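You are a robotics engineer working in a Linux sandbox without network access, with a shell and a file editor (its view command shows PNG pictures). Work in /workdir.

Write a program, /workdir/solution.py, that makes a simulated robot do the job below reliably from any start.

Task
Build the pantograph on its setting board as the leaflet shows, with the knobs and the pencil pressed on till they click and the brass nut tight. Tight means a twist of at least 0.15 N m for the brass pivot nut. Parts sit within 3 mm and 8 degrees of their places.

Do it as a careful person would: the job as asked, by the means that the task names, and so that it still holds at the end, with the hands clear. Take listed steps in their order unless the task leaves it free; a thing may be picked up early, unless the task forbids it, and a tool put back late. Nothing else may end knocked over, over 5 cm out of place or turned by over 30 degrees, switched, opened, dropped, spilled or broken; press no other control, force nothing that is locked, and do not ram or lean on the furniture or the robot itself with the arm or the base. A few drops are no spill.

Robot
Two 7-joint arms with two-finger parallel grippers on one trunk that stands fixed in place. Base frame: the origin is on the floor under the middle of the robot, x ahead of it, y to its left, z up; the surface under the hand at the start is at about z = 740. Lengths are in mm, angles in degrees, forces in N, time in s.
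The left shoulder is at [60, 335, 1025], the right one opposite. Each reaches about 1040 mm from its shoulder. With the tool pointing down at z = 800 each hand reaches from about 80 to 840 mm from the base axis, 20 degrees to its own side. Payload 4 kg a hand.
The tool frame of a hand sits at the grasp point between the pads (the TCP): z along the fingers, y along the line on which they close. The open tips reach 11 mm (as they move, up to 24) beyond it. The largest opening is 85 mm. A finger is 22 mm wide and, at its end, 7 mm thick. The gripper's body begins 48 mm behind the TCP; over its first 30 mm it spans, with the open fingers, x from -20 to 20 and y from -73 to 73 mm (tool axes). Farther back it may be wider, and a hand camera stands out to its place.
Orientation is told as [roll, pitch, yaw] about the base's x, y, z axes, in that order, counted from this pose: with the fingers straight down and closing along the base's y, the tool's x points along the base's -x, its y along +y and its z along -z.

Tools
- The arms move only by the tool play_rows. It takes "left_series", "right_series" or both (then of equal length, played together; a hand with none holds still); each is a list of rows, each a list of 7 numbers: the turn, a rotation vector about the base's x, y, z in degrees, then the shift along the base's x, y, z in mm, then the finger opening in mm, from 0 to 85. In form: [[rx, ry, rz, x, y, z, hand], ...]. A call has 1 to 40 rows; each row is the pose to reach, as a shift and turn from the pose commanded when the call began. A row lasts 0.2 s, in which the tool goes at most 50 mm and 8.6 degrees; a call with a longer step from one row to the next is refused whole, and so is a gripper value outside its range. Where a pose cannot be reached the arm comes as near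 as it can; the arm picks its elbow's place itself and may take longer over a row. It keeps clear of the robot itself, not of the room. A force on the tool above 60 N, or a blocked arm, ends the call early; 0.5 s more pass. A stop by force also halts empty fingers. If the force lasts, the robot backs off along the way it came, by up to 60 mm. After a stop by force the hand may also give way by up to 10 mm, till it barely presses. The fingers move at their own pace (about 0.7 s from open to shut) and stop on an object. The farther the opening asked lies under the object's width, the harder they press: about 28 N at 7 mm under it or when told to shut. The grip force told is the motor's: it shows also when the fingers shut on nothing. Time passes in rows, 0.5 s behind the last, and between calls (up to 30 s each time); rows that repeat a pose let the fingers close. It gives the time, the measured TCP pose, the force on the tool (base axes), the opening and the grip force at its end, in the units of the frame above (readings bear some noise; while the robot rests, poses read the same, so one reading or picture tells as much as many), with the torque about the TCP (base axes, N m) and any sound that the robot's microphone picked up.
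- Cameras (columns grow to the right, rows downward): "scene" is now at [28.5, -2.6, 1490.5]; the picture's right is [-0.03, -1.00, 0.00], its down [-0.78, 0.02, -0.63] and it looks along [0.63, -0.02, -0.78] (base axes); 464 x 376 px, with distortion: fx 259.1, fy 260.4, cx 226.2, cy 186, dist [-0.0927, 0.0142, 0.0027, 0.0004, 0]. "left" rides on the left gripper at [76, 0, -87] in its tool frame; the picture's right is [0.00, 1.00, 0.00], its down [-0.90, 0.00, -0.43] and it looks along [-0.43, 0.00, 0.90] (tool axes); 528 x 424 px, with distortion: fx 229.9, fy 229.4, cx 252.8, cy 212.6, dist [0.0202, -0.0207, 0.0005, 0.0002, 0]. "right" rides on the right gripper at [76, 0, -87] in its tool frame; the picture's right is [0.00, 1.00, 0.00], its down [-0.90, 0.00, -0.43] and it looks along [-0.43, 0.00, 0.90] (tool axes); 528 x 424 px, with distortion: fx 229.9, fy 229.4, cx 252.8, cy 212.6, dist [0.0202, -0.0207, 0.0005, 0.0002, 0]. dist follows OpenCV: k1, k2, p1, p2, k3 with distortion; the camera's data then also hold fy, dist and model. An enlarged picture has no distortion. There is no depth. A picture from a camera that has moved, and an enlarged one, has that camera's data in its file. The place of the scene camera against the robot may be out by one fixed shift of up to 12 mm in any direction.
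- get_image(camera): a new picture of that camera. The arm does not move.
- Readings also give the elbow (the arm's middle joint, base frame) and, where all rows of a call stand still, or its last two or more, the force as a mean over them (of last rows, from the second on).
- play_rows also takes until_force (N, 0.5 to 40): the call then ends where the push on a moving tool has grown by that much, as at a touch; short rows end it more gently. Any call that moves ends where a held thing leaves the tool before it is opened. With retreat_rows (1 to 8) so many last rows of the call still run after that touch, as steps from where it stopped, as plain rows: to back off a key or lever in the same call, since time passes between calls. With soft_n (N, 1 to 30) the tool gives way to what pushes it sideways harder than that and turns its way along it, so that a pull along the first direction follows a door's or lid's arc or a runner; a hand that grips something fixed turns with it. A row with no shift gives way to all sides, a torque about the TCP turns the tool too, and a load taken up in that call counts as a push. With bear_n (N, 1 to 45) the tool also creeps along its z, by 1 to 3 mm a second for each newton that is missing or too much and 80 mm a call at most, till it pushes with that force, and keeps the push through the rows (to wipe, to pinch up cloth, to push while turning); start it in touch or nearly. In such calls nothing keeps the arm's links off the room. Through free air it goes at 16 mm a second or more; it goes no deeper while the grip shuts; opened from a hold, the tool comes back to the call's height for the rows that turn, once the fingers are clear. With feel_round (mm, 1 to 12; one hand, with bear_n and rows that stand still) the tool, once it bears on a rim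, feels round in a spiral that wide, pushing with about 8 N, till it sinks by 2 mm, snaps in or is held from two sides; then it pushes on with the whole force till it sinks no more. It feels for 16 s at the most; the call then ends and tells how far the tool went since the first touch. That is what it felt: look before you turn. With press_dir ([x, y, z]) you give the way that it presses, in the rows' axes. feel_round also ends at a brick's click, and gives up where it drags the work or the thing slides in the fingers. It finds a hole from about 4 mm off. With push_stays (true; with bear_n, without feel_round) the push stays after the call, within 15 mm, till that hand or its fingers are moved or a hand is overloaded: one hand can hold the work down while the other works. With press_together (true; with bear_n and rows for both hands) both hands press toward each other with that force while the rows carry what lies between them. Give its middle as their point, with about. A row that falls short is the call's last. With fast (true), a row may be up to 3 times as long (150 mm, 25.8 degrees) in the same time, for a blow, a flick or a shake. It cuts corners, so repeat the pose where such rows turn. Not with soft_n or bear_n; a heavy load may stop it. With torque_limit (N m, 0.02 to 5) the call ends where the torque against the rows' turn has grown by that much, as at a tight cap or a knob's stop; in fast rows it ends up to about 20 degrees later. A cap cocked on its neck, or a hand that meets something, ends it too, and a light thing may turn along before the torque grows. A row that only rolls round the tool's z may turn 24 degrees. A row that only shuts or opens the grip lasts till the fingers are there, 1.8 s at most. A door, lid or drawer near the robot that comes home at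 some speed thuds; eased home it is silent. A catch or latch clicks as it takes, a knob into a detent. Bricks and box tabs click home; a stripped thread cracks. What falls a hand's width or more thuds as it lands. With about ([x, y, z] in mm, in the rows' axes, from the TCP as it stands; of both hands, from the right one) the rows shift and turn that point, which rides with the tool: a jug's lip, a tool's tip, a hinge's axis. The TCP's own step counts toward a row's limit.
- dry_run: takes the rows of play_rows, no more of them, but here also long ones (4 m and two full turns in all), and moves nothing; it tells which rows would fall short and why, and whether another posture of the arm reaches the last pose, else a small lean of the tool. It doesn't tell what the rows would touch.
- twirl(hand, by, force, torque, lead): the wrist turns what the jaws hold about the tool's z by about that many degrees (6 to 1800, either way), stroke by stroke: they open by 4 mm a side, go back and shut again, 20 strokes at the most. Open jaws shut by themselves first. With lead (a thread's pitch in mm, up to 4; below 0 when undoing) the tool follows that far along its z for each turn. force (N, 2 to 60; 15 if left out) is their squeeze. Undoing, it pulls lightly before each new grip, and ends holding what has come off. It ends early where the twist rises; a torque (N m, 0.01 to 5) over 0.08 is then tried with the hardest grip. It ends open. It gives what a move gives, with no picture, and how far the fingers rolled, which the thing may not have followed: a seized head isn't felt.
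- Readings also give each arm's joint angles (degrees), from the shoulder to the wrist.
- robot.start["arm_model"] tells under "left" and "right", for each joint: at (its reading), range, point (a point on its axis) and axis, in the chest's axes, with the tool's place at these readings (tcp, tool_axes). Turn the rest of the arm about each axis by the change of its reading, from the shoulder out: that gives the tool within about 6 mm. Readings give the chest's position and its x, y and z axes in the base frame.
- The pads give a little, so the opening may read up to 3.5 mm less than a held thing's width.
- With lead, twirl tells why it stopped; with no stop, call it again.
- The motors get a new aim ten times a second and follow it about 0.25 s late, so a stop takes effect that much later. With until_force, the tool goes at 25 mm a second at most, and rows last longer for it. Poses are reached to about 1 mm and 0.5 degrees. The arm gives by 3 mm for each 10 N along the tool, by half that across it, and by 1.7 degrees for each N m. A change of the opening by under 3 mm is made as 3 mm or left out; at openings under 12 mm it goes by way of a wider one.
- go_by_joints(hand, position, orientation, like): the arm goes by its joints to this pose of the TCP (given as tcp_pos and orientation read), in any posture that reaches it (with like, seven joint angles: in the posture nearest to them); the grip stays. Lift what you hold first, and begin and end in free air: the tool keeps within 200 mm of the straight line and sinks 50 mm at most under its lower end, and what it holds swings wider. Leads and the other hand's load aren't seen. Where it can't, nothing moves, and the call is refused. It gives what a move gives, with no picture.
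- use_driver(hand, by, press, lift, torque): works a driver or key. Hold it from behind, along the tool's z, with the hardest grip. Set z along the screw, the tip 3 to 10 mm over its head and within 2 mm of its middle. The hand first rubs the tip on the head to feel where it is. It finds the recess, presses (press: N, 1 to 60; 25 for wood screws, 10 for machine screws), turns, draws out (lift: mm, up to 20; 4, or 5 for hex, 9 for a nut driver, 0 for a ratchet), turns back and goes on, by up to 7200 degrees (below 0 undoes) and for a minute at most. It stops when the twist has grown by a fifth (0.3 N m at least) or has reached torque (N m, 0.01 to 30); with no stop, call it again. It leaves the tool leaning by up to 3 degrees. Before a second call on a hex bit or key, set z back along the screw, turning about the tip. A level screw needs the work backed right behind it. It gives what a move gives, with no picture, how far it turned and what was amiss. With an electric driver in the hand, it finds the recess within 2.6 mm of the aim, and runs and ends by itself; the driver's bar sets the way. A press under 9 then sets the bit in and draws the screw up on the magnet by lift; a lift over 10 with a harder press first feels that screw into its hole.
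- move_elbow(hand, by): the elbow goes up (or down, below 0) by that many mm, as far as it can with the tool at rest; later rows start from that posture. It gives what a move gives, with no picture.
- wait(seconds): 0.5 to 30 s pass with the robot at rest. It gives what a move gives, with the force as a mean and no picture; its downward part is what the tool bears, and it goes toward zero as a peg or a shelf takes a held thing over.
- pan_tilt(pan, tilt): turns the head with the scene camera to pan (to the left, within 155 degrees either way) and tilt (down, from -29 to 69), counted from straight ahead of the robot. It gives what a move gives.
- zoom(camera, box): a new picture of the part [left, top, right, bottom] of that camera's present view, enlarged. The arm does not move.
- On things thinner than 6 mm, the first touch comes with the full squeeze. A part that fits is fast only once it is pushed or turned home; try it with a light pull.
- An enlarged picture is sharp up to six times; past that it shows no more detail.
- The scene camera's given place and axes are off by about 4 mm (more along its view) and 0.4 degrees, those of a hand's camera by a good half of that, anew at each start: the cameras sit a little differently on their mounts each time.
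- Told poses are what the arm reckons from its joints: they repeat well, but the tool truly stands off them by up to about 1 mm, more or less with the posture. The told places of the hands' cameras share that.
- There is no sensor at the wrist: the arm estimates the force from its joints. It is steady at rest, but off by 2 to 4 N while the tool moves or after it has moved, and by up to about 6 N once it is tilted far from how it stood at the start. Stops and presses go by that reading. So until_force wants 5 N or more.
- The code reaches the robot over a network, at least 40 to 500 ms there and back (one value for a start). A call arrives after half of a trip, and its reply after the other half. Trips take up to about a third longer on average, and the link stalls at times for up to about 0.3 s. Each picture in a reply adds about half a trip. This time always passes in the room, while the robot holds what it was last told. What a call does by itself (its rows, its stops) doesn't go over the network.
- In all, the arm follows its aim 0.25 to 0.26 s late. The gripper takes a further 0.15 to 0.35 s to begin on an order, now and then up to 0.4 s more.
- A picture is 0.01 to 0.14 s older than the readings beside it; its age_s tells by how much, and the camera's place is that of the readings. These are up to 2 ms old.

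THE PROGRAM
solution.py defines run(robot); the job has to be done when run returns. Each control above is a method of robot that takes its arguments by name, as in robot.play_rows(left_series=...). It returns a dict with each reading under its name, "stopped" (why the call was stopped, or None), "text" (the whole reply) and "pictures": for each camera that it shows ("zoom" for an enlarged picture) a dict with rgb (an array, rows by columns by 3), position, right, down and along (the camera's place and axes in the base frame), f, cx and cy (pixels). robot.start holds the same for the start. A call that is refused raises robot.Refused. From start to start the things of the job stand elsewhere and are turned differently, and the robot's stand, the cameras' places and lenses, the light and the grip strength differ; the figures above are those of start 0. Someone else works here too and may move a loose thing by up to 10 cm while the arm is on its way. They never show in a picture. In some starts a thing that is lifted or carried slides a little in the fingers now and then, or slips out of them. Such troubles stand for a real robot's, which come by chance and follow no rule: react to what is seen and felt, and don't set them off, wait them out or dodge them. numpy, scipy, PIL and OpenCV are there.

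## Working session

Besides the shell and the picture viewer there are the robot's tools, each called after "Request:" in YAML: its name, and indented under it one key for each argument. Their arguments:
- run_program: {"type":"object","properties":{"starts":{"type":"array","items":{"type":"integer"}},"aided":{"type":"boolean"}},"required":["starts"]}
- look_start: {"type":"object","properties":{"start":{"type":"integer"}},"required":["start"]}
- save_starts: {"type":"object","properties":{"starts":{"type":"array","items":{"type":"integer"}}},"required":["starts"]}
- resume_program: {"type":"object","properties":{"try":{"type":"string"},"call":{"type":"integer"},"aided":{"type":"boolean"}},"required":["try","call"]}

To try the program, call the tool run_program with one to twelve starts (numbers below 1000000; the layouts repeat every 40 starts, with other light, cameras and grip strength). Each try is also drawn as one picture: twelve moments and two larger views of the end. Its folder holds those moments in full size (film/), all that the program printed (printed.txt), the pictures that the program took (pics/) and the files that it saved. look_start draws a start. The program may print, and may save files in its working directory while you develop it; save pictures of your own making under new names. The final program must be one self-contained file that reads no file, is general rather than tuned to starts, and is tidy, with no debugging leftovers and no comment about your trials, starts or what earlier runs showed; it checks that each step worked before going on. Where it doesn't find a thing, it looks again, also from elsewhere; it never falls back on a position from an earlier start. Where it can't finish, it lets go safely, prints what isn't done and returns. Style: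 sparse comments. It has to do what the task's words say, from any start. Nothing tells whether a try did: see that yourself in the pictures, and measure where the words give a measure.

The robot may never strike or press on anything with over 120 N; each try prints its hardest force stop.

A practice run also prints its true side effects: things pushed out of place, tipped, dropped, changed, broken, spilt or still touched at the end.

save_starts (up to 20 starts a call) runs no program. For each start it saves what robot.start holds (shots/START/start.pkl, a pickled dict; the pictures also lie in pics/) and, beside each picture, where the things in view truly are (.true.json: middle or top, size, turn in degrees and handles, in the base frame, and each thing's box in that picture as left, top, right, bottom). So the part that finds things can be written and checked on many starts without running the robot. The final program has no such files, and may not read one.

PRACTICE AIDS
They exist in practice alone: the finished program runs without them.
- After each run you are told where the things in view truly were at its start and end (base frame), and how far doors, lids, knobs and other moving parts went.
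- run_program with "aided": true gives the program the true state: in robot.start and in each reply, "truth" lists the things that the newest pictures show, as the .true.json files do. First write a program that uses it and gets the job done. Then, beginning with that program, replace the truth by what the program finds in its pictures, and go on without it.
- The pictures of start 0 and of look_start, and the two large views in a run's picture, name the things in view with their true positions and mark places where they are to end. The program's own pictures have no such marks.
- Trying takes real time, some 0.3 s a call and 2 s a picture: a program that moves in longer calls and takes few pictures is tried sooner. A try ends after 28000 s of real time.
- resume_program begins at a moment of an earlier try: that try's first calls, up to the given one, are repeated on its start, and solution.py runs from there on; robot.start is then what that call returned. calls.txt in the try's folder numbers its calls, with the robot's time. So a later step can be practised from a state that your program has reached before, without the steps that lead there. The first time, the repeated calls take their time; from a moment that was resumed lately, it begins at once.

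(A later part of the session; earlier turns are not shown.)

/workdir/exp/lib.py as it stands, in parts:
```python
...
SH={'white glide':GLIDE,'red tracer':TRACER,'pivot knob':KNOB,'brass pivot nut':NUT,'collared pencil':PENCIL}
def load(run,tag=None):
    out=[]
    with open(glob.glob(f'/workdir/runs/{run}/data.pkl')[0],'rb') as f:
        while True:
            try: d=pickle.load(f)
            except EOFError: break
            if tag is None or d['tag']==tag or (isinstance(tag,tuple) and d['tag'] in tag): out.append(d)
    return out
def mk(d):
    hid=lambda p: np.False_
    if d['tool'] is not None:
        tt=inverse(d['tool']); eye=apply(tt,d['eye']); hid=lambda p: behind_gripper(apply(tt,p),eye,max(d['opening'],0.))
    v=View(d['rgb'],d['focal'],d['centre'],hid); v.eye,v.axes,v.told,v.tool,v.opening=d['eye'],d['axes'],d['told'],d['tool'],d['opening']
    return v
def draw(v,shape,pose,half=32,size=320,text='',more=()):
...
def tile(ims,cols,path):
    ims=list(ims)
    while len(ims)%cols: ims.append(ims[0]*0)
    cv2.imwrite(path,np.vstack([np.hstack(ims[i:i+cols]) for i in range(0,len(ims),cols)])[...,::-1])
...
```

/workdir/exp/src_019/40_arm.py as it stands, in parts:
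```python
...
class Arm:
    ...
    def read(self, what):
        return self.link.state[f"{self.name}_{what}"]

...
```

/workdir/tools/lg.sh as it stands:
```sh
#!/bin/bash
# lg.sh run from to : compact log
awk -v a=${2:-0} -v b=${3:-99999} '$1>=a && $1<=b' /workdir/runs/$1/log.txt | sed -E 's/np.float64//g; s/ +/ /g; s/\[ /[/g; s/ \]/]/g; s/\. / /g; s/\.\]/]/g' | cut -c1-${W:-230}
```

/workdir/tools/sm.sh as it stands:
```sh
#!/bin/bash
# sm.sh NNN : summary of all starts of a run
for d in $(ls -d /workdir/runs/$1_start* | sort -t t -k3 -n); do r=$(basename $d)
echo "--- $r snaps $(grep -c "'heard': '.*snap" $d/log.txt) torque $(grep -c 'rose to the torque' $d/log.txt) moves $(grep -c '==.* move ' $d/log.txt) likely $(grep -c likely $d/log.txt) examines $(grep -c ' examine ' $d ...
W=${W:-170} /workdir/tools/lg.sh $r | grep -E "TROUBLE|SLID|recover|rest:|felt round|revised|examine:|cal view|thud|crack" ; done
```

```bash
cd /workdir && sed -i 's/TROUBLE|SLID|recover|rest:/TROUBLE|SABOT|rest:/' tools/sm.sh && W=120 tools/sm.sh 019 | grep -v "TROUBLE sabotage" | uniq -f3; cat > exp/s1.py <<'E'
# last scene chart of each run, around the board
exec(open('/workdir/exp/lib.py').read())
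ims=[]
for r in sys.argv[1:]:
    d=load(r,'examine')[-1] if ':' not in r else [d for d in load(r.split(':')[0],'examine') if abs(d['time']-float(r.split(':')[1]))<.3][0]
    for x in d['views']:
        v=mk(x); sh=SH[d['shape']]; ims.append(draw(v,sh,d['pose'],min(sh.reach+35,135),400,f"{r} {d['time']:.0f} {d['score']:.2f}"))
tile(ims,4,'/workdir/view/a.png')
E
W=150 tools/lg.sh 019_start18 | grep -A6 "SABOTAGE the upper" | tail -5; python3 exp/s1.py 019_start19 019_start20 019_start22
```

```text
--- 019_start16 snaps 5 torque 2 moves 2 likely 70 examines 79 
 190.9 #100 SABOTAGE the white glide in the apex hole [10.47 99.25 106.15]
 244.7 #133 SABOTAGE the white glide in the left hole [14.91 69.95 90.45]
 686.7 #368 felt round [2.23 -2.54 11.05] [-0.1 -0.5 3.3] [-0.41 -0.2 -0.08]
 708.4 #376 felt round [-3.88 4.15 7.19] [1.4 2.7 1.2] [-0.1 -0.05 0.33]
 775.3 #414 SABOTAGE the red tracer in the tracer hole [-35.9 70.89 88.55]
1303.6 #619 SABOTAGE the pencil [-13.03 -193.07 144.23]
1304.9 #620 > play_rows {'heard': 'thud'}
1374.9 #650 felt round [0.87 2.33 21.21] [-2.2 -1.3 7.2] [0.12 -0.21 -0.57]
1537.9 #748 TROUBLE no pencil was found
--- 019_start17 snaps 5 torque 2 moves 5 likely 15 examines 26 
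 329.7 #157 SABOTAGE the red tracer in the tracer hole [-39.84 165.27 107.42]
 554.5 #275 SABOTAGE the knob on the left pin [15.63 -12 82.26]
 686.2 #348 SABOTAGE the knob on the right pin [-25.31 -141.69 80.06]
 811.0 #419 SABOTAGE the knob on the tracer pin [-125.35 -281.46 88.66]
--- 019_start18 snaps 0 torque 0 moves 1 likely 37 examines 40 Stopped: no short bar was found. Not done: the upper short bar; the pencil bar; the knob on the apex pin; the knob on the left pin; the knob on the right pin; the knob on the tracer pin; the brass nut; the pencil. 
 389.1 #207 SABOTAGE the upper short bar [-27.06 8.23 78.93]
 494.0 #263 TROUBLE no short bar was found
--- 019_start19 snaps 0 torque 0 moves 2 likely 21 examines 32 Stopped: the short bar cannot be taken. Not done: the upper short bar; the pencil bar; the knob on the apex pin; the knob on the left pin; the knob on the right pin; the knob on the tracer pin; the brass nut; the pencil. 
 35.4 #13 cal view: the right arm does not reach there
 459.6 #230 TROUBLE no red tracer was found
 532.7 #266 SABOTAGE the plain long bar [-42.38 180.35 88.89]
 580.9 #296 SABOTAGE the lower short bar [-27.52 73.37 78.49]
 622.2 #321 TROUBLE the short bar cannot be taken
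--- 019_start20 snaps 0 torque 0 moves 0 likely 13 examines 22 Stopped: the short bar cannot be taken. Not done: the upper short bar; the pencil bar; the knob on the apex pin; the knob on the left pin; the knob on the right pin; the knob on the tracer pin; the brass nut; the pencil. 
 251.3 #118 SABOTAGE the white glide in the left hole [-128.53 307.06 89.27]
 392.0 #195 SABOTAGE the lower short bar [-27.33 73.19 78.27]
 434.1 #220 TROUBLE the short bar cannot be taken
--- 019_start21 snaps 5 torque 2 moves 5 likely 14 examines 27 
 225.4 #114 SABOTAGE the white glide in the left hole [-95.32 185.49 90.93]
 393.1 #212 felt round [-1.46 -0.78 0.35] [1.8 0.4 1.2] [0.18 -0.56 0.19]
 436.5 #238 SABOTAGE the upper short bar [-29.87 -47 80.38]
 479.3 #268 SABOTAGE the pencil bar [-23.72 -101.6 90.38]
 561.2 #314 SABOTAGE the knob on the left pin [12.42 65.97 83.18]
 747.5 #419 SABOTAGE the knob on the tracer pin [-54.01 77.34 80.43]
 843.7 #476 SABOTAGE the brass nut [-69.62 87.82 87.63]
--- 019_start22 snaps 0 torque 0 moves 3 likely 14 examines 27 Stopped: the plain long bar cannot be taken. Not done: the plain long bar; the lower short bar; the upper short bar; the pencil bar; the knob on the apex pin; the knob on the left pin; the knob on the right pin; the knob on the tracer pin; the brass nut; the pencil. 
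 230.8 #102 SABOTAGE the white glide in the apex hole [80.58 168.3 108.85]
 311.4 #150 TROUBLE the left arm was stopped: stopped in row 10 (left hand): the held thing left the tool; the commanded
 349.7 #171 TROUBLE the left arm was stopped: stopped in row 5 (left hand): the held thing left the tool; the commanded 
 469.8 #230 SABOTAGE the red tracer in the tracer hole [-78.43 18.31 108]
 502.1 #247 SABOTAGE the plain long bar [-47.94 201.61 90.35]
 515.9 #257 TROUBLE the plain long bar cannot be taken
--- 019_start23 snaps 5 torque 2 moves 9 likely 14 examines 29 
 214.5 #116 SABOTAGE the white glide in the left hole [15.29 70.14 58.64]
 245.3 #133 SABOTAGE the white glide in the right hole [-1.46 -46.74 104.02]
 301.7 #166 SABOTAGE the red tracer in the tracer hole [-42.9 82.78 108.12]
 349.0 #196 SABOTAGE the plain long bar [-23.3 101.37 89.12]
 416.8 #241 felt round [0.67 0.36 12.18] [3.7 -1.01 2.2] [-0.04 0.1 -0.42]
 394.5 #211 recover [-26.96 7.93 78.93] 0.0
 397.5 #213 TROUBLE sabotage
 402.0 #217 examine short bar [-27.13 7.8 10] -> [-28.42 8.92 19.82] tilt 4.62 score 0.48
 402.0 #217 wider short bar [-27.13 7.8 10] -> [-28.42 8.92 19.82] tilt 4.62 score 0.48
 408.4 #221 likely short bar 0.66 [-16 0] 36
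```

View /workdir/view/a.png

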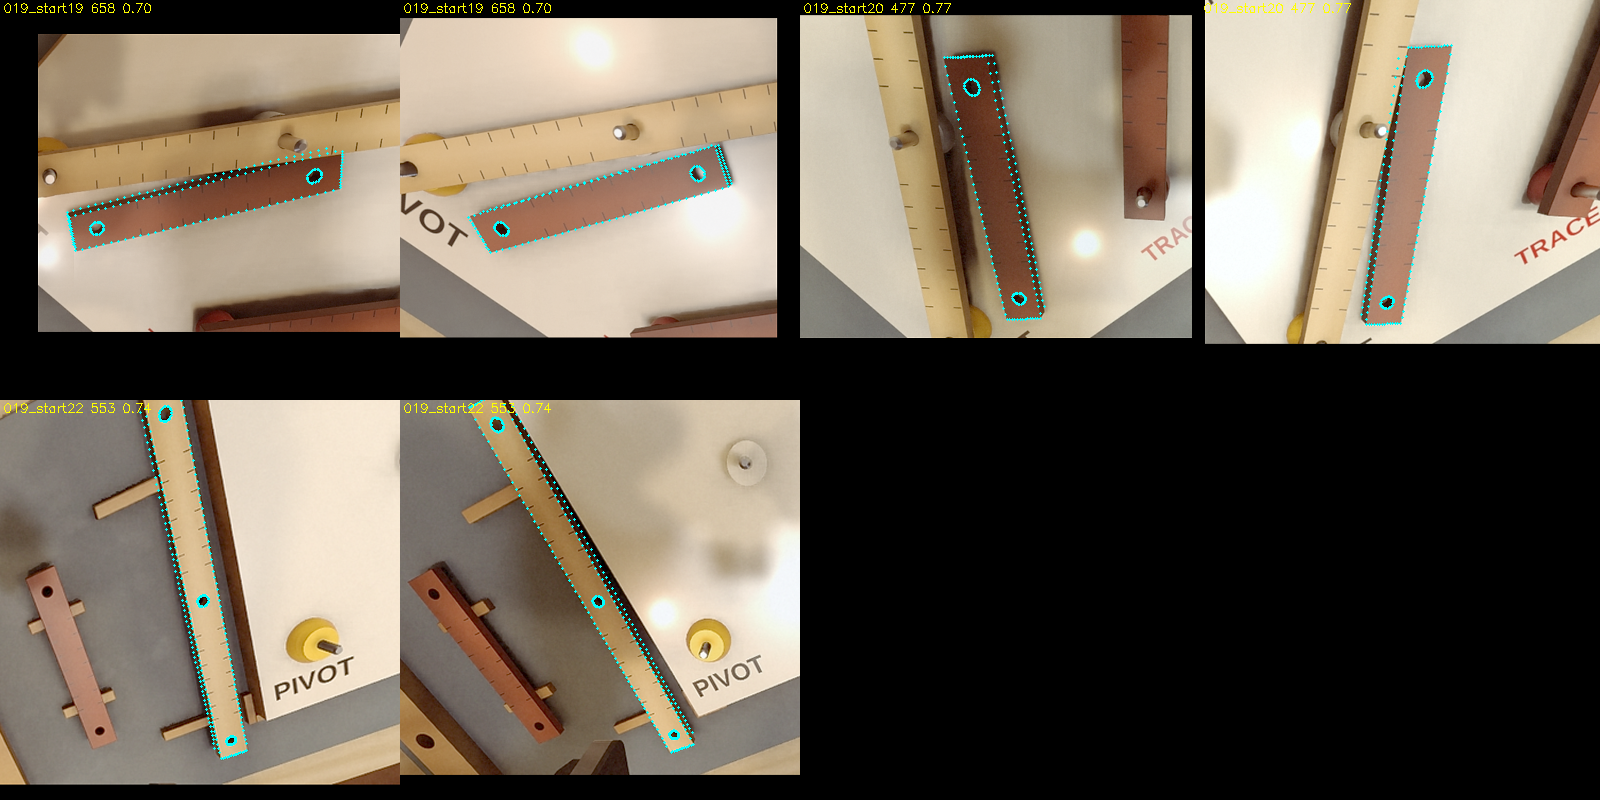

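```bash
cd /workdir && c(){ W=150 tools/lg.sh 019_start$1 $2 $3 | grep -E "likely|examine|wider|SABOT|TROUB|==" | sed -E 's/ #[0-9]+//; s/ price.*//' | awk '/examine/&&$NF<0.48{next} /likely/{l=$0; next} {if(l) print l " ||" substr($0,index($0,"->")); else print; l=""}' | cut -c1-125; }; echo 16; c 16 244 680 | awk 'NR<8 || NR>44'; echo 16b; c 16 1300 1420 | head -12; echo 19; c 19 100 500 | grep -iE "tracer" | head -12; echo 18; c 18 400 440
```

```text
16
 244.7 SABOTAGE the white glide in the left hole [14.91 69.95 90.45]
 252.9 TROUBLE sabotage
 257.4 wider white glide [15 69.79 -6] -> [14.3 70.74 10.4] tilt 9.56 score 0.39
 263.8 likely white glide 0.61 [130 236] 0 ||-> [88.58 224.4 10.84] tilt 62.7 score 0.22
 270.8 likely white glide 0.45 [132 208] 0 ||-> [121.01 179.18 1.02] tilt 86.16 score 0.25
 285.5 likely white glide 0.62 [130 236] 0 ||-> [130.17 199.73 20.23] tilt 82.36 score 0.18
 292.7 likely white glide 0.47 [132 210] 0 ||-> [120.98 177.77 -1.56] tilt 86.13 score 0.28
16b
1303.6 SABOTAGE the pencil [-13.03 -193.07 144.23]
1311.8 TROUBLE sabotage
1315.5 wider pencil [-13.07 -193.51 -10] -> [-21.96 -182.47 7.69] tilt 101.75 score 0.34
1322.5 likely pencil 0.82 [-8 -148] 0 ||-> [-13.05 -132.68 6.97] tilt 91.2 score 0.51
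1330.0 == the pencil mount right
1383.7 wider pencil [-69.36 -137.35 54.84] -> [-65.63 -140.73 49.06] tilt 155.91 score 0.22
1389.5 likely pencil 0.89 [-32 -226] 0 ||-> [-32.96 -239.72 -8.59] tilt 100.14 score 0.35
1396.0 likely pencil 0.73 [-56 -246] 0 ||-> [-31.75 -238.88 -7.94] tilt 99.92 score 0.37
1402.2 likely pencil 0.59 [-14 -210] 0 ||-> [-31.81 -239.71 -7.07] tilt 100.26 score 0.42
19
 108.2 likely red tracer 1.08 [-90 428] 0 ||-> [-78.61 441.59 -21.4] tilt 102.27 score 0.53
 317.4 == the red tracer in the tracer hole move left
 349.1 wider red tracer [-140 320.42 -9.82] -> [-139.13 321.28 -10.06] tilt 90.41 score 0.45
 355.8 likely red tracer 0.61 [-144 310] 0 ||-> [-139.22 321.19 -9.82] tilt 89.15 score 0.48
 363.3 wider red tracer [-140.19 312.21 -3.5] -> [-139.22 321.19 -9.83] tilt 89.15 score 0.48
 371.3 likely red tracer 0.62 [-144 310] 0 ||-> [-139.22 321.37 -10.24] tilt 89.55 score 0.48
 378.6 wider red tracer [-140.19 312.21 -3.5] -> [-139.22 321.37 -10.24] tilt 89.55 score 0.48
 420.7 likely red tracer 0.82 [-130 320] 0 ||-> [-139.23 321.29 -9.95] tilt 90.02 score 0.46
 426.2 likely red tracer 0.63 [-130 316] 0 ||-> [-138.88 321.41 -10.25] tilt 90.61 score 0.45
 444.7 likely red tracer 0.37 [-122 308] 0 ||-> [-139.25 321.23 -10.45] tilt 90.99 score 0.43
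 450.6 likely red tracer 0.39 [-124 320] 0 ||-> [-139.08 321.1 -10] tilt 90.98 score 0.42
 459.6 TROUBLE no red tracer was found
18
 402.0 examine short bar [-27.13 7.8 10] -> [-28.42 8.92 19.82] tilt 4.62 score 0.48
 402.0 wider short bar [-27.13 7.8 10] -> [-28.42 8.92 19.82] tilt 4.62 score 0.48
 408.4 likely short bar 0.66 [-16 0] 36 ||-> [-26.21 3.13 13.38] tilt 11.03 score 0.4
 426.8 likely short bar 0.65 [-16 0] 36 ||-> [-25.89 3.3 14.57] tilt 10.2 score 0.4
```

```bash
cd /workdir && python3 exp/s1.py 019_start16:257.4 019_start16:1396.0 019_start19:349.1 019_start18:402.0
```

```text
(no output)
```

View /workdir/view/a.png

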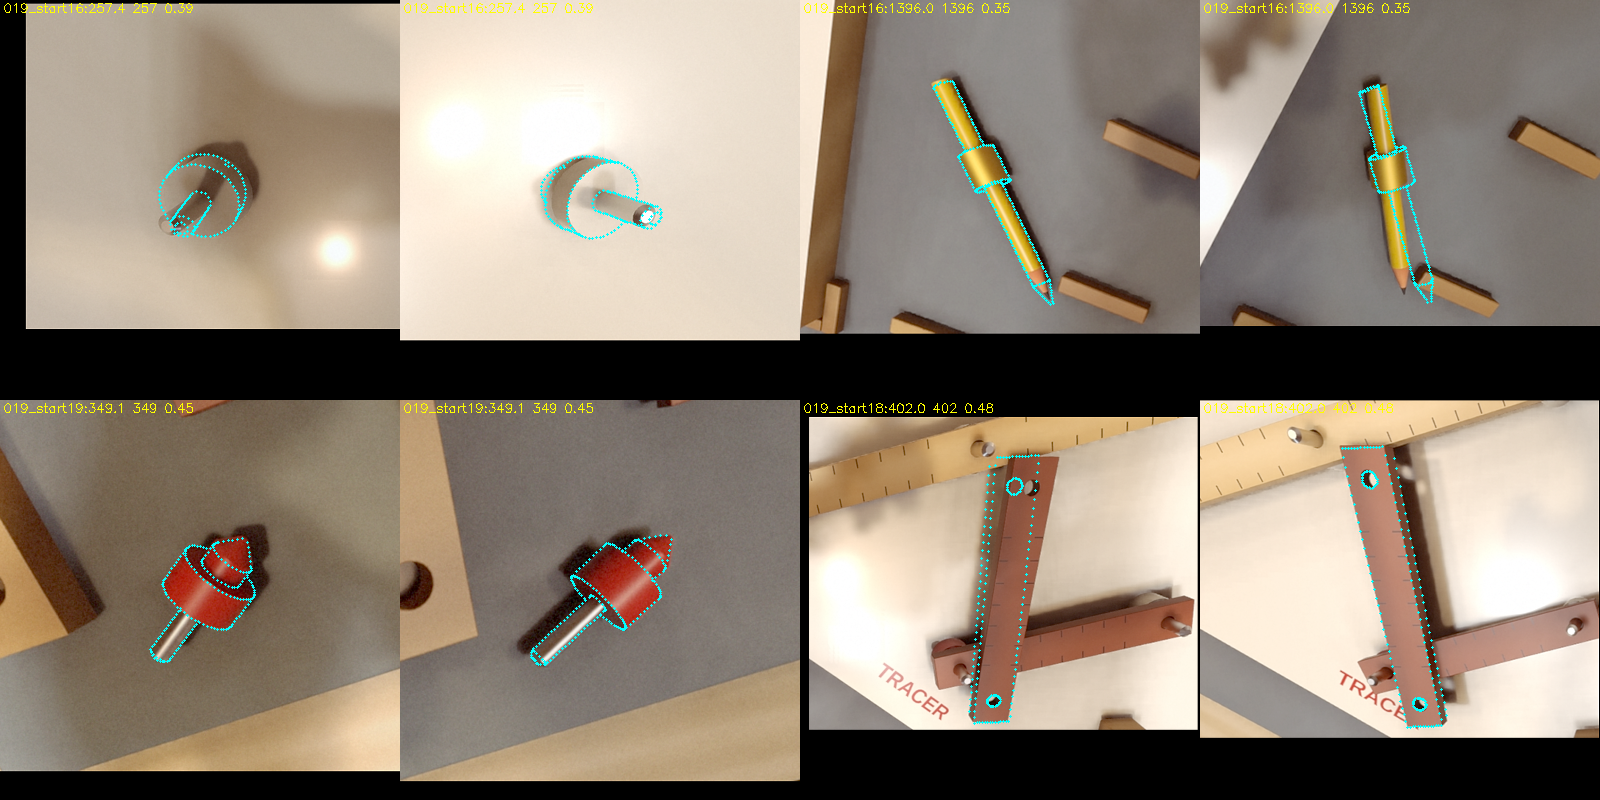

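```bash
cd /workdir; ls; wc -l src/*.py; cat src/05_dev.py; ls exp tools; ls -d tries/* 2>/dev/null | tail -30
```

```text
__pycache__
exp
pics
runs
shots
solution.py
src
start0
tools
view
   23 src/05_dev.py
   87 src/10_geom.py
  116 src/20_shapes.py
  170 src/30_vision.py
  309 src/40_arm.py
   76 src/50_board.py
  136 src/55_world.py
  146 src/60_cell.py
  202 src/65_find.py
  146 src/70_plan.py
  237 src/80_handle.py
  184 src/90_main.py
 1832 total
import pickle as _pickle  # DEV
import numpy as _np  # DEV
_np.set_printoptions(precision=2, suppress=True, linewidth=220)  # DEV
_LOG = {"link": None}  # DEV
def note(*a):  # DEV
    t = _LOG["link"].state["time"] if _LOG["link"] else 0  # DEV
    a = [round(float(x), 2) if isinstance(x, (float, _np.floating)) else x for x in a]  # DEV
    with open("log.txt", "a") as f: print(f"{t:6.1f} #{_LOG.get('n', 0)}", *a, file=f)  # DEV
def keep(tag, views, **more):  # DEV
    d = [dict(rgb=v.rgb, focal=v.focal, centre=v.centre, eye=v.eye, axes=v.axes, told=v.told, tool=getattr(v, "tool", None), opening=getattr(v, "opening", None)) for v in views]  # DEV
    with open("data.pkl", "ab") as f: _pickle.dump(dict(tag=tag, views=d, time=_LOG["link"].state["time"], **more), f)  # DEV
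_DEV = dict(drop=0.3, axial=True)  # DEV
def _sabotage(cell, plan, step):  # DEV
    rng = _DEV.setdefault("rng", _np.random.default_rng(int(abs(cell.link.robot.start["left_tcp_pos"][0]) * 10 + abs(cell.link.robot.start["right_tcp_pos"][1]) * 1000)))  # DEV
    if step.name in _DEV or rng.random() >= _DEV["drop"] * (2 if step.shape is PENCIL else 1): return  # DEV
    _DEV[step.name] = 1; arm = plan.arm  # DEV
    way = cell.way(arm, shifted(plan.place, (step.travel + 18) * UP))  # DEV
    if arm.predict(way) is None: return  # DEV
    poses = sum((arm.between(a, b, 28) for a, b in zip([arm.pose] + way, way)), [])  # DEV
    k = int(rng.integers(min(3, len(poses) - 1), len(poses)))  # DEV
    arm.move(*[w for w in way if any(abs(w - p).max() < 1e-3 for p in poses[:k])], poses[k])  # DEV
    note("SABOTAGE", step.name, arm.pose[:3, 3]); arm.fingers(arm.width + 12); arm.stay(3); arm.fingers(0)  # DEV
    raise Trouble("sabotage")  # DEV
exp:
base.py
c0.py
c1.py
cal0.py
d0.py
e0.py
e1.py
e2.py
e3.py
e4.py
kin0.py
lib.py
p0.py
p1.py
radii.py
raw_head.py
s1.py
show.py
solution_012.py
src_012
src_019
v0.py
v1.py
v2.py
v3.py
v4.py
v5.py
v6.py
v7.py

tools:
build.sh
lg.sh
mont.py
names.py
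sm.sh
sub.py
truth.py
```

```bash
cd /workdir; cat src/0*.py | head -60; cat src/10_geom.py src/20_shapes.py
```

```text
import pickle as _pickle  # DEV
import numpy as _np  # DEV
_np.set_printoptions(precision=2, suppress=True, linewidth=220)  # DEV
_LOG = {"link": None}  # DEV
def note(*a):  # DEV
    t = _LOG["link"].state["time"] if _LOG["link"] else 0  # DEV
    a = [round(float(x), 2) if isinstance(x, (float, _np.floating)) else x for x in a]  # DEV
    with open("log.txt", "a") as f: print(f"{t:6.1f} #{_LOG.get('n', 0)}", *a, file=f)  # DEV
def keep(tag, views, **more):  # DEV
    d = [dict(rgb=v.rgb, focal=v.focal, centre=v.centre, eye=v.eye, axes=v.axes, told=v.told, tool=getattr(v, "tool", None), opening=getattr(v, "opening", None)) for v in views]  # DEV
    with open("data.pkl", "ab") as f: _pickle.dump(dict(tag=tag, views=d, time=_LOG["link"].state["time"], **more), f)  # DEV
_DEV = dict(drop=0.3, axial=True)  # DEV
def _sabotage(cell, plan, step):  # DEV
    rng = _DEV.setdefault("rng", _np.random.default_rng(int(abs(cell.link.robot.start["left_tcp_pos"][0]) * 10 + abs(cell.link.robot.start["right_tcp_pos"][1]) * 1000)))  # DEV
    if step.name in _DEV or rng.random() >= _DEV["drop"] * (2 if step.shape is PENCIL else 1): return  # DEV
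    _DEV[step.name] = 1; arm = plan.arm  # DEV
    way = cell.way(arm, shifted(plan.place, (step.travel + 18) * UP))  # DEV
    if arm.predict(way) is None: return  # DEV
    poses = sum((arm.between(a, b, 28) for a, b in zip([arm.pose] + way, way)), [])  # DEV
    k = int(rng.integers(min(3, len(poses) - 1), len(poses)))  # DEV
    arm.move(*[w for w in way if any(abs(w - p).max() < 1e-3 for p in poses[:k])], poses[k])  # DEV
    note("SABOTAGE", step.name, arm.pose[:3, 3]); arm.fingers(arm.width + 12); arm.stay(3); arm.fingers(0)  # DEV
    raise Trouble("sabotage")  # DEV
import collections
import copy
import functools
import itertools

import cv2
import numpy as np
from scipy.optimize import least_squares
from scipy.spatial.transform import Rotation

UP = np.array([0.0, 0.0, 1.0])


def vec(*values):
    return np.array(values, float)


def unit(v):
    return v / np.maximum(np.linalg.norm(v, axis=-1, keepdims=True), 1e-12)


def cross(a, b):
    return a[..., [1, 2, 0]] * b[..., [2, 0, 1]] - a[..., [2, 0, 1]] * b[..., [1, 2, 0]]


def turn(axis, degrees):
    return cv2.Rodrigues(unit(np.asarray(axis, float)) * np.radians(degrees))[0]


def turn_of(matrix):
    return Rotation.from_matrix(matrix).as_rotvec(degrees=True)


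def angle(a, b):
    return np.degrees(np.arccos(np.clip((unit(a) * unit(b)).sum(-1), -1, 1)))


def heading(v):
    return np.degrees(np.arctan2(v[..., 1], v[..., 0]))


def wrap(degrees):
    return (degrees + 180) % 360 - 180


def excess(value, limit):
    return np.maximum(value - limit, 0)


def frame(axes=None, at=(0, 0, 0)):
    pose = np.eye(4)
    if axes is not None:
        pose[:3, :3] = axes
    pose[:3, 3] = at
    return pose


def shifted(pose, by):
    return frame(at=by) @ pose


def apply(pose, points):
    return np.asarray(points, float) @ pose[:3, :3].T + pose[:3, 3]


def inverse(pose):
    return frame(pose[:3, :3].T, -pose[:3, :3].T @ pose[:3, 3])


def level_pose(x, y, z, yaw):
    return frame(turn(UP, yaw), (x, y, z))


def axes_along(z):
    x = unit(cross(vec(0, 1, 0) if abs(z[1]) < 0.9 else vec(1, 0, 0), z))
    return np.column_stack([x, cross(z, x), z])


def circle(count):
    t = (np.arange(count) + 0.5) * 2 * np.pi / count
    return np.column_stack([np.cos(t), np.sin(t), 0 * t])


def ring(centre, radius, spacing=1.2):
    """Points and tangents of a level circle."""
    c = circle(max(10, int(2 * np.pi * radius / spacing)))
    return np.asarray(centre, float) + radius * c, cross(UP, c)


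class Turned:
    """A solid of revolution about z, with its origin at the middle of its height.

    Grips are (bottom, top, radius) of the walls to take it by. Faces are (bottom, top, radius) of the two level
    faces to take it by when it lies, with the radius down to which both are clear.
    """

    def __init__(self, profile, bores=(), grips=(), faces=None):
        r, z = np.array(profile, float).T
        self.half = z[-1] / 2
        self.r, self.z = r, z - self.half
        self.steps = self.z + 1e-4 * np.arange(len(z))
        self.faces = faces
        self.reach = np.hypot(self.r, self.z).max()
        self.bores = [(radius, height - self.half) for radius, height in bores]
        self.spins = np.array([level_pose(0, 0, 0, yaw) for yaw in range(0, 360, 15)])
        self.slants, self.offsets = range(0, 181, 15), (0, -4, 4, -8, 8)
        self.grips = [((np.arange(low, high, 0.5) + 0.25 - self.half)[:, None] * UP, radius, 0.0)
                      for low, high, radius in grips]
        circles = [c for c in zip(self.r, self.z) if c[0] > 1] + self.bores
        rings = [ring((0, 0, height), radius) for radius, height in circles]
        self.ring_points, self.ring_tangents = map(np.vstack, zip(*rings))
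        flanks = []
        for r0, z0, r1, z1 in zip(self.r, self.z, self.r[1:], self.z[1:]):
            count = int(np.ceil((z1 - z0) / 1.2))
            for t in (np.arange(count) + 0.5) / max(count, 1):
                flanks.append((r0 + t * (r1 - r0), z0 + t * (z1 - z0), (r1 - r0) / (z1 - z0)))
        self.flanks = np.array(flanks).T
        self.skin = np.vstack([ring((0, 0, h), radius, 2.0)[0] for radius, h, _ in flanks] + [self.ring_points])

    def contains(self, points, margin=0.0):
        radius = np.interp(points[..., 2], self.steps, self.r, left=-9, right=-9)
        return np.hypot(points[..., 0], points[..., 1]) < radius + margin

    def outline(self, eye):
        """Points and tangents of all edges that may show from the eye."""
        r, z, slope = self.flanks
        cosine = (r + slope * (eye[2] - z)) / max(np.hypot(*eye[:2]), 1e-6)
        r, z, slope, cosine = (a[np.abs(cosine) < 1] for a in (r, z, slope, cosine))
        points, tangents = [self.ring_points], [self.ring_tangents]
        for side in (-1, 1):
            t = np.arctan2(eye[1], eye[0]) + side * np.arccos(cosine)
            points.append(np.column_stack([r * np.cos(t), r * np.sin(t), z]))
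            tangents.append(np.column_stack([slope * np.cos(t), slope * np.sin(t), 1 + 0 * t]))
        return np.vstack(points), np.vstack(tangents)


class Bar:
    """A flat bar along x, with its origin in the middle; the pencil's socket stands on its -x end."""

    def __init__(self, length, holes, socket=False):
        self.extent = vec(length / 2, 10, 4)
        self.half, self.reach, self.socket = 4.0, length / 2 + 1, socket
        self.spins = np.array([level_pose(0, 0, 0, yaw) for yaw in ((0,) if socket else (0, 180))])
        self.slants, self.offsets, self.faces = range(-30, 31, 10), (0,), None
        flank = np.array([(x, 0, z) for x in (-9, -3, 3, 9) for z in np.linspace(-3.4, 3.4, 6)])
        self.grips = [(flank + (x, 0, 0), 10, abs(x) / 25) for x in (0, -18, 18, -32, 32, -50, 50)]
        edges = [ring((x, 0, z), 3.5, 0.7) for x in holes for z in (-4, 4)]
        for z, side in itertools.product((-4, 4), (-1, 1)):
            for first, along, count in ((vec(0, 10 * side, z), 0, length // 4), (vec(side * length / 2, 0, z), 1, 14)):
                way = np.eye(3)[along]
                points = first + np.linspace(-0.95, 0.95, count)[:, None] * way * self.extent
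                edges.append((points, np.tile(way, (count, 1))))
        self.skin = box_points(-self.extent, self.extent, 2.0)
        if socket:
            edges += [ring(SOCKET_AT + z * UP, radius) for radius, z in ((3.9, 0), (9, 0), (9, -12))]
            self.skin = np.vstack([self.skin, ring(SOCKET_AT, 9)[0], ring(SOCKET_AT, 6)[0]])
        self.points, self.tangents = map(np.vstack, zip(*edges))

    def contains(self, points, margin=0.0):
        inside = (np.abs(points) < self.extent + margin).all(-1)
        if self.socket:
            off = points - SOCKET_AT
            inside |= (np.hypot(off[..., 0], off[..., 1]) < 9 + margin) & (np.abs(off[..., 2] + 6) < 6 + margin)
        return inside

    def outline(self, eye):
        return self.points, self.tangents


def box_points(low, high, spacing):
    """Points on the faces of a box."""
    ranges = [np.linspace(a, b, int(np.ceil((b - a) / spacing)) + 1) for a, b in zip(low, high)]
    points = np.stack(np.meshgrid(*ranges), -1).reshape(-1, 3)
    return points[((points == low) | (points == high)).any(1)]


def visible_edges(shape, pose, eye):
    local = apply(inverse(pose), eye)
    points, tangents = shape.outline(local)
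    along = points[:, None] + unit(local - points)[:, None] * SIGHT_STEPS[:, None]
    free = ~shape.contains(along, -0.05).any(1)
    return apply(pose, points[free]), tangents[free] @ pose[:3, :3].T


SIGHT_STEPS = np.geomspace(0.4, 45, 14)
SOCKET_AT = vec(-110, 0, 16)
STEM = [(6, 13), (11, 13), (11, 25), (3, 25), (3, 46.7), (1.6, 48.2)]
STEM_GRIPS = [(13, 25, 11), (28, 46.5, 3)]
GLIDE = Turned([(4, 0), (6, 2)] + STEM, grips=STEM_GRIPS, faces=(13, 25, 6))
TRACER = Turned([(0.5, 0), (6, 7)] + STEM, grips=STEM_GRIPS, faces=(13, 25, 6))
KNOB = Turned([(8.95, 0), (8.95, 12), (7, 14)], bores=[(3.15, 0)], grips=[(0, 12, 9)], faces=(0, 14, 0))
NUT = Turned([(7, 0), (7, 4), (13.8, 4), (13.8, 14)], bores=[(3.25, 0), (3.25, 14)],
             grips=[(4, 14, 14)], faces=(0, 14, 0))
PENCIL = Turned([(0.5, 0), (3.5, 10), (3.5, 53), (7, 53), (7, 67), (3.7, 67), (3.7, 93.4)],
                grips=[(53, 67, 7), (71, 92, 3.7), (26, 49, 3.5)], faces=(53, 67, 3.7))
SOCKET = Turned([(9, 0), (9, 12)], bores=[(3.9, 12)])
POST = Turned([(16, 0), (11, 12), (3, 12), (3, 26.5), (1.8, 28)])
LONG_BAR = Bar(246, (-110, 0, 110))
PENCIL_BAR = Bar(246, (0, 110), socket=True)
SHORT_BAR = Bar(136, (-55, 55))
NAMES = {GLIDE: "white glide", TRACER: "red tracer", SHORT_BAR: "short bar", LONG_BAR: "plain long bar",
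         PENCIL_BAR: "pencil bar", KNOB: "knob", NUT: "brass nut", PENCIL: "pencil"}
KIT = dict.fromkeys(NAMES, 1) | {GLIDE: 3, SHORT_BAR: 2, KNOB: 4}
```

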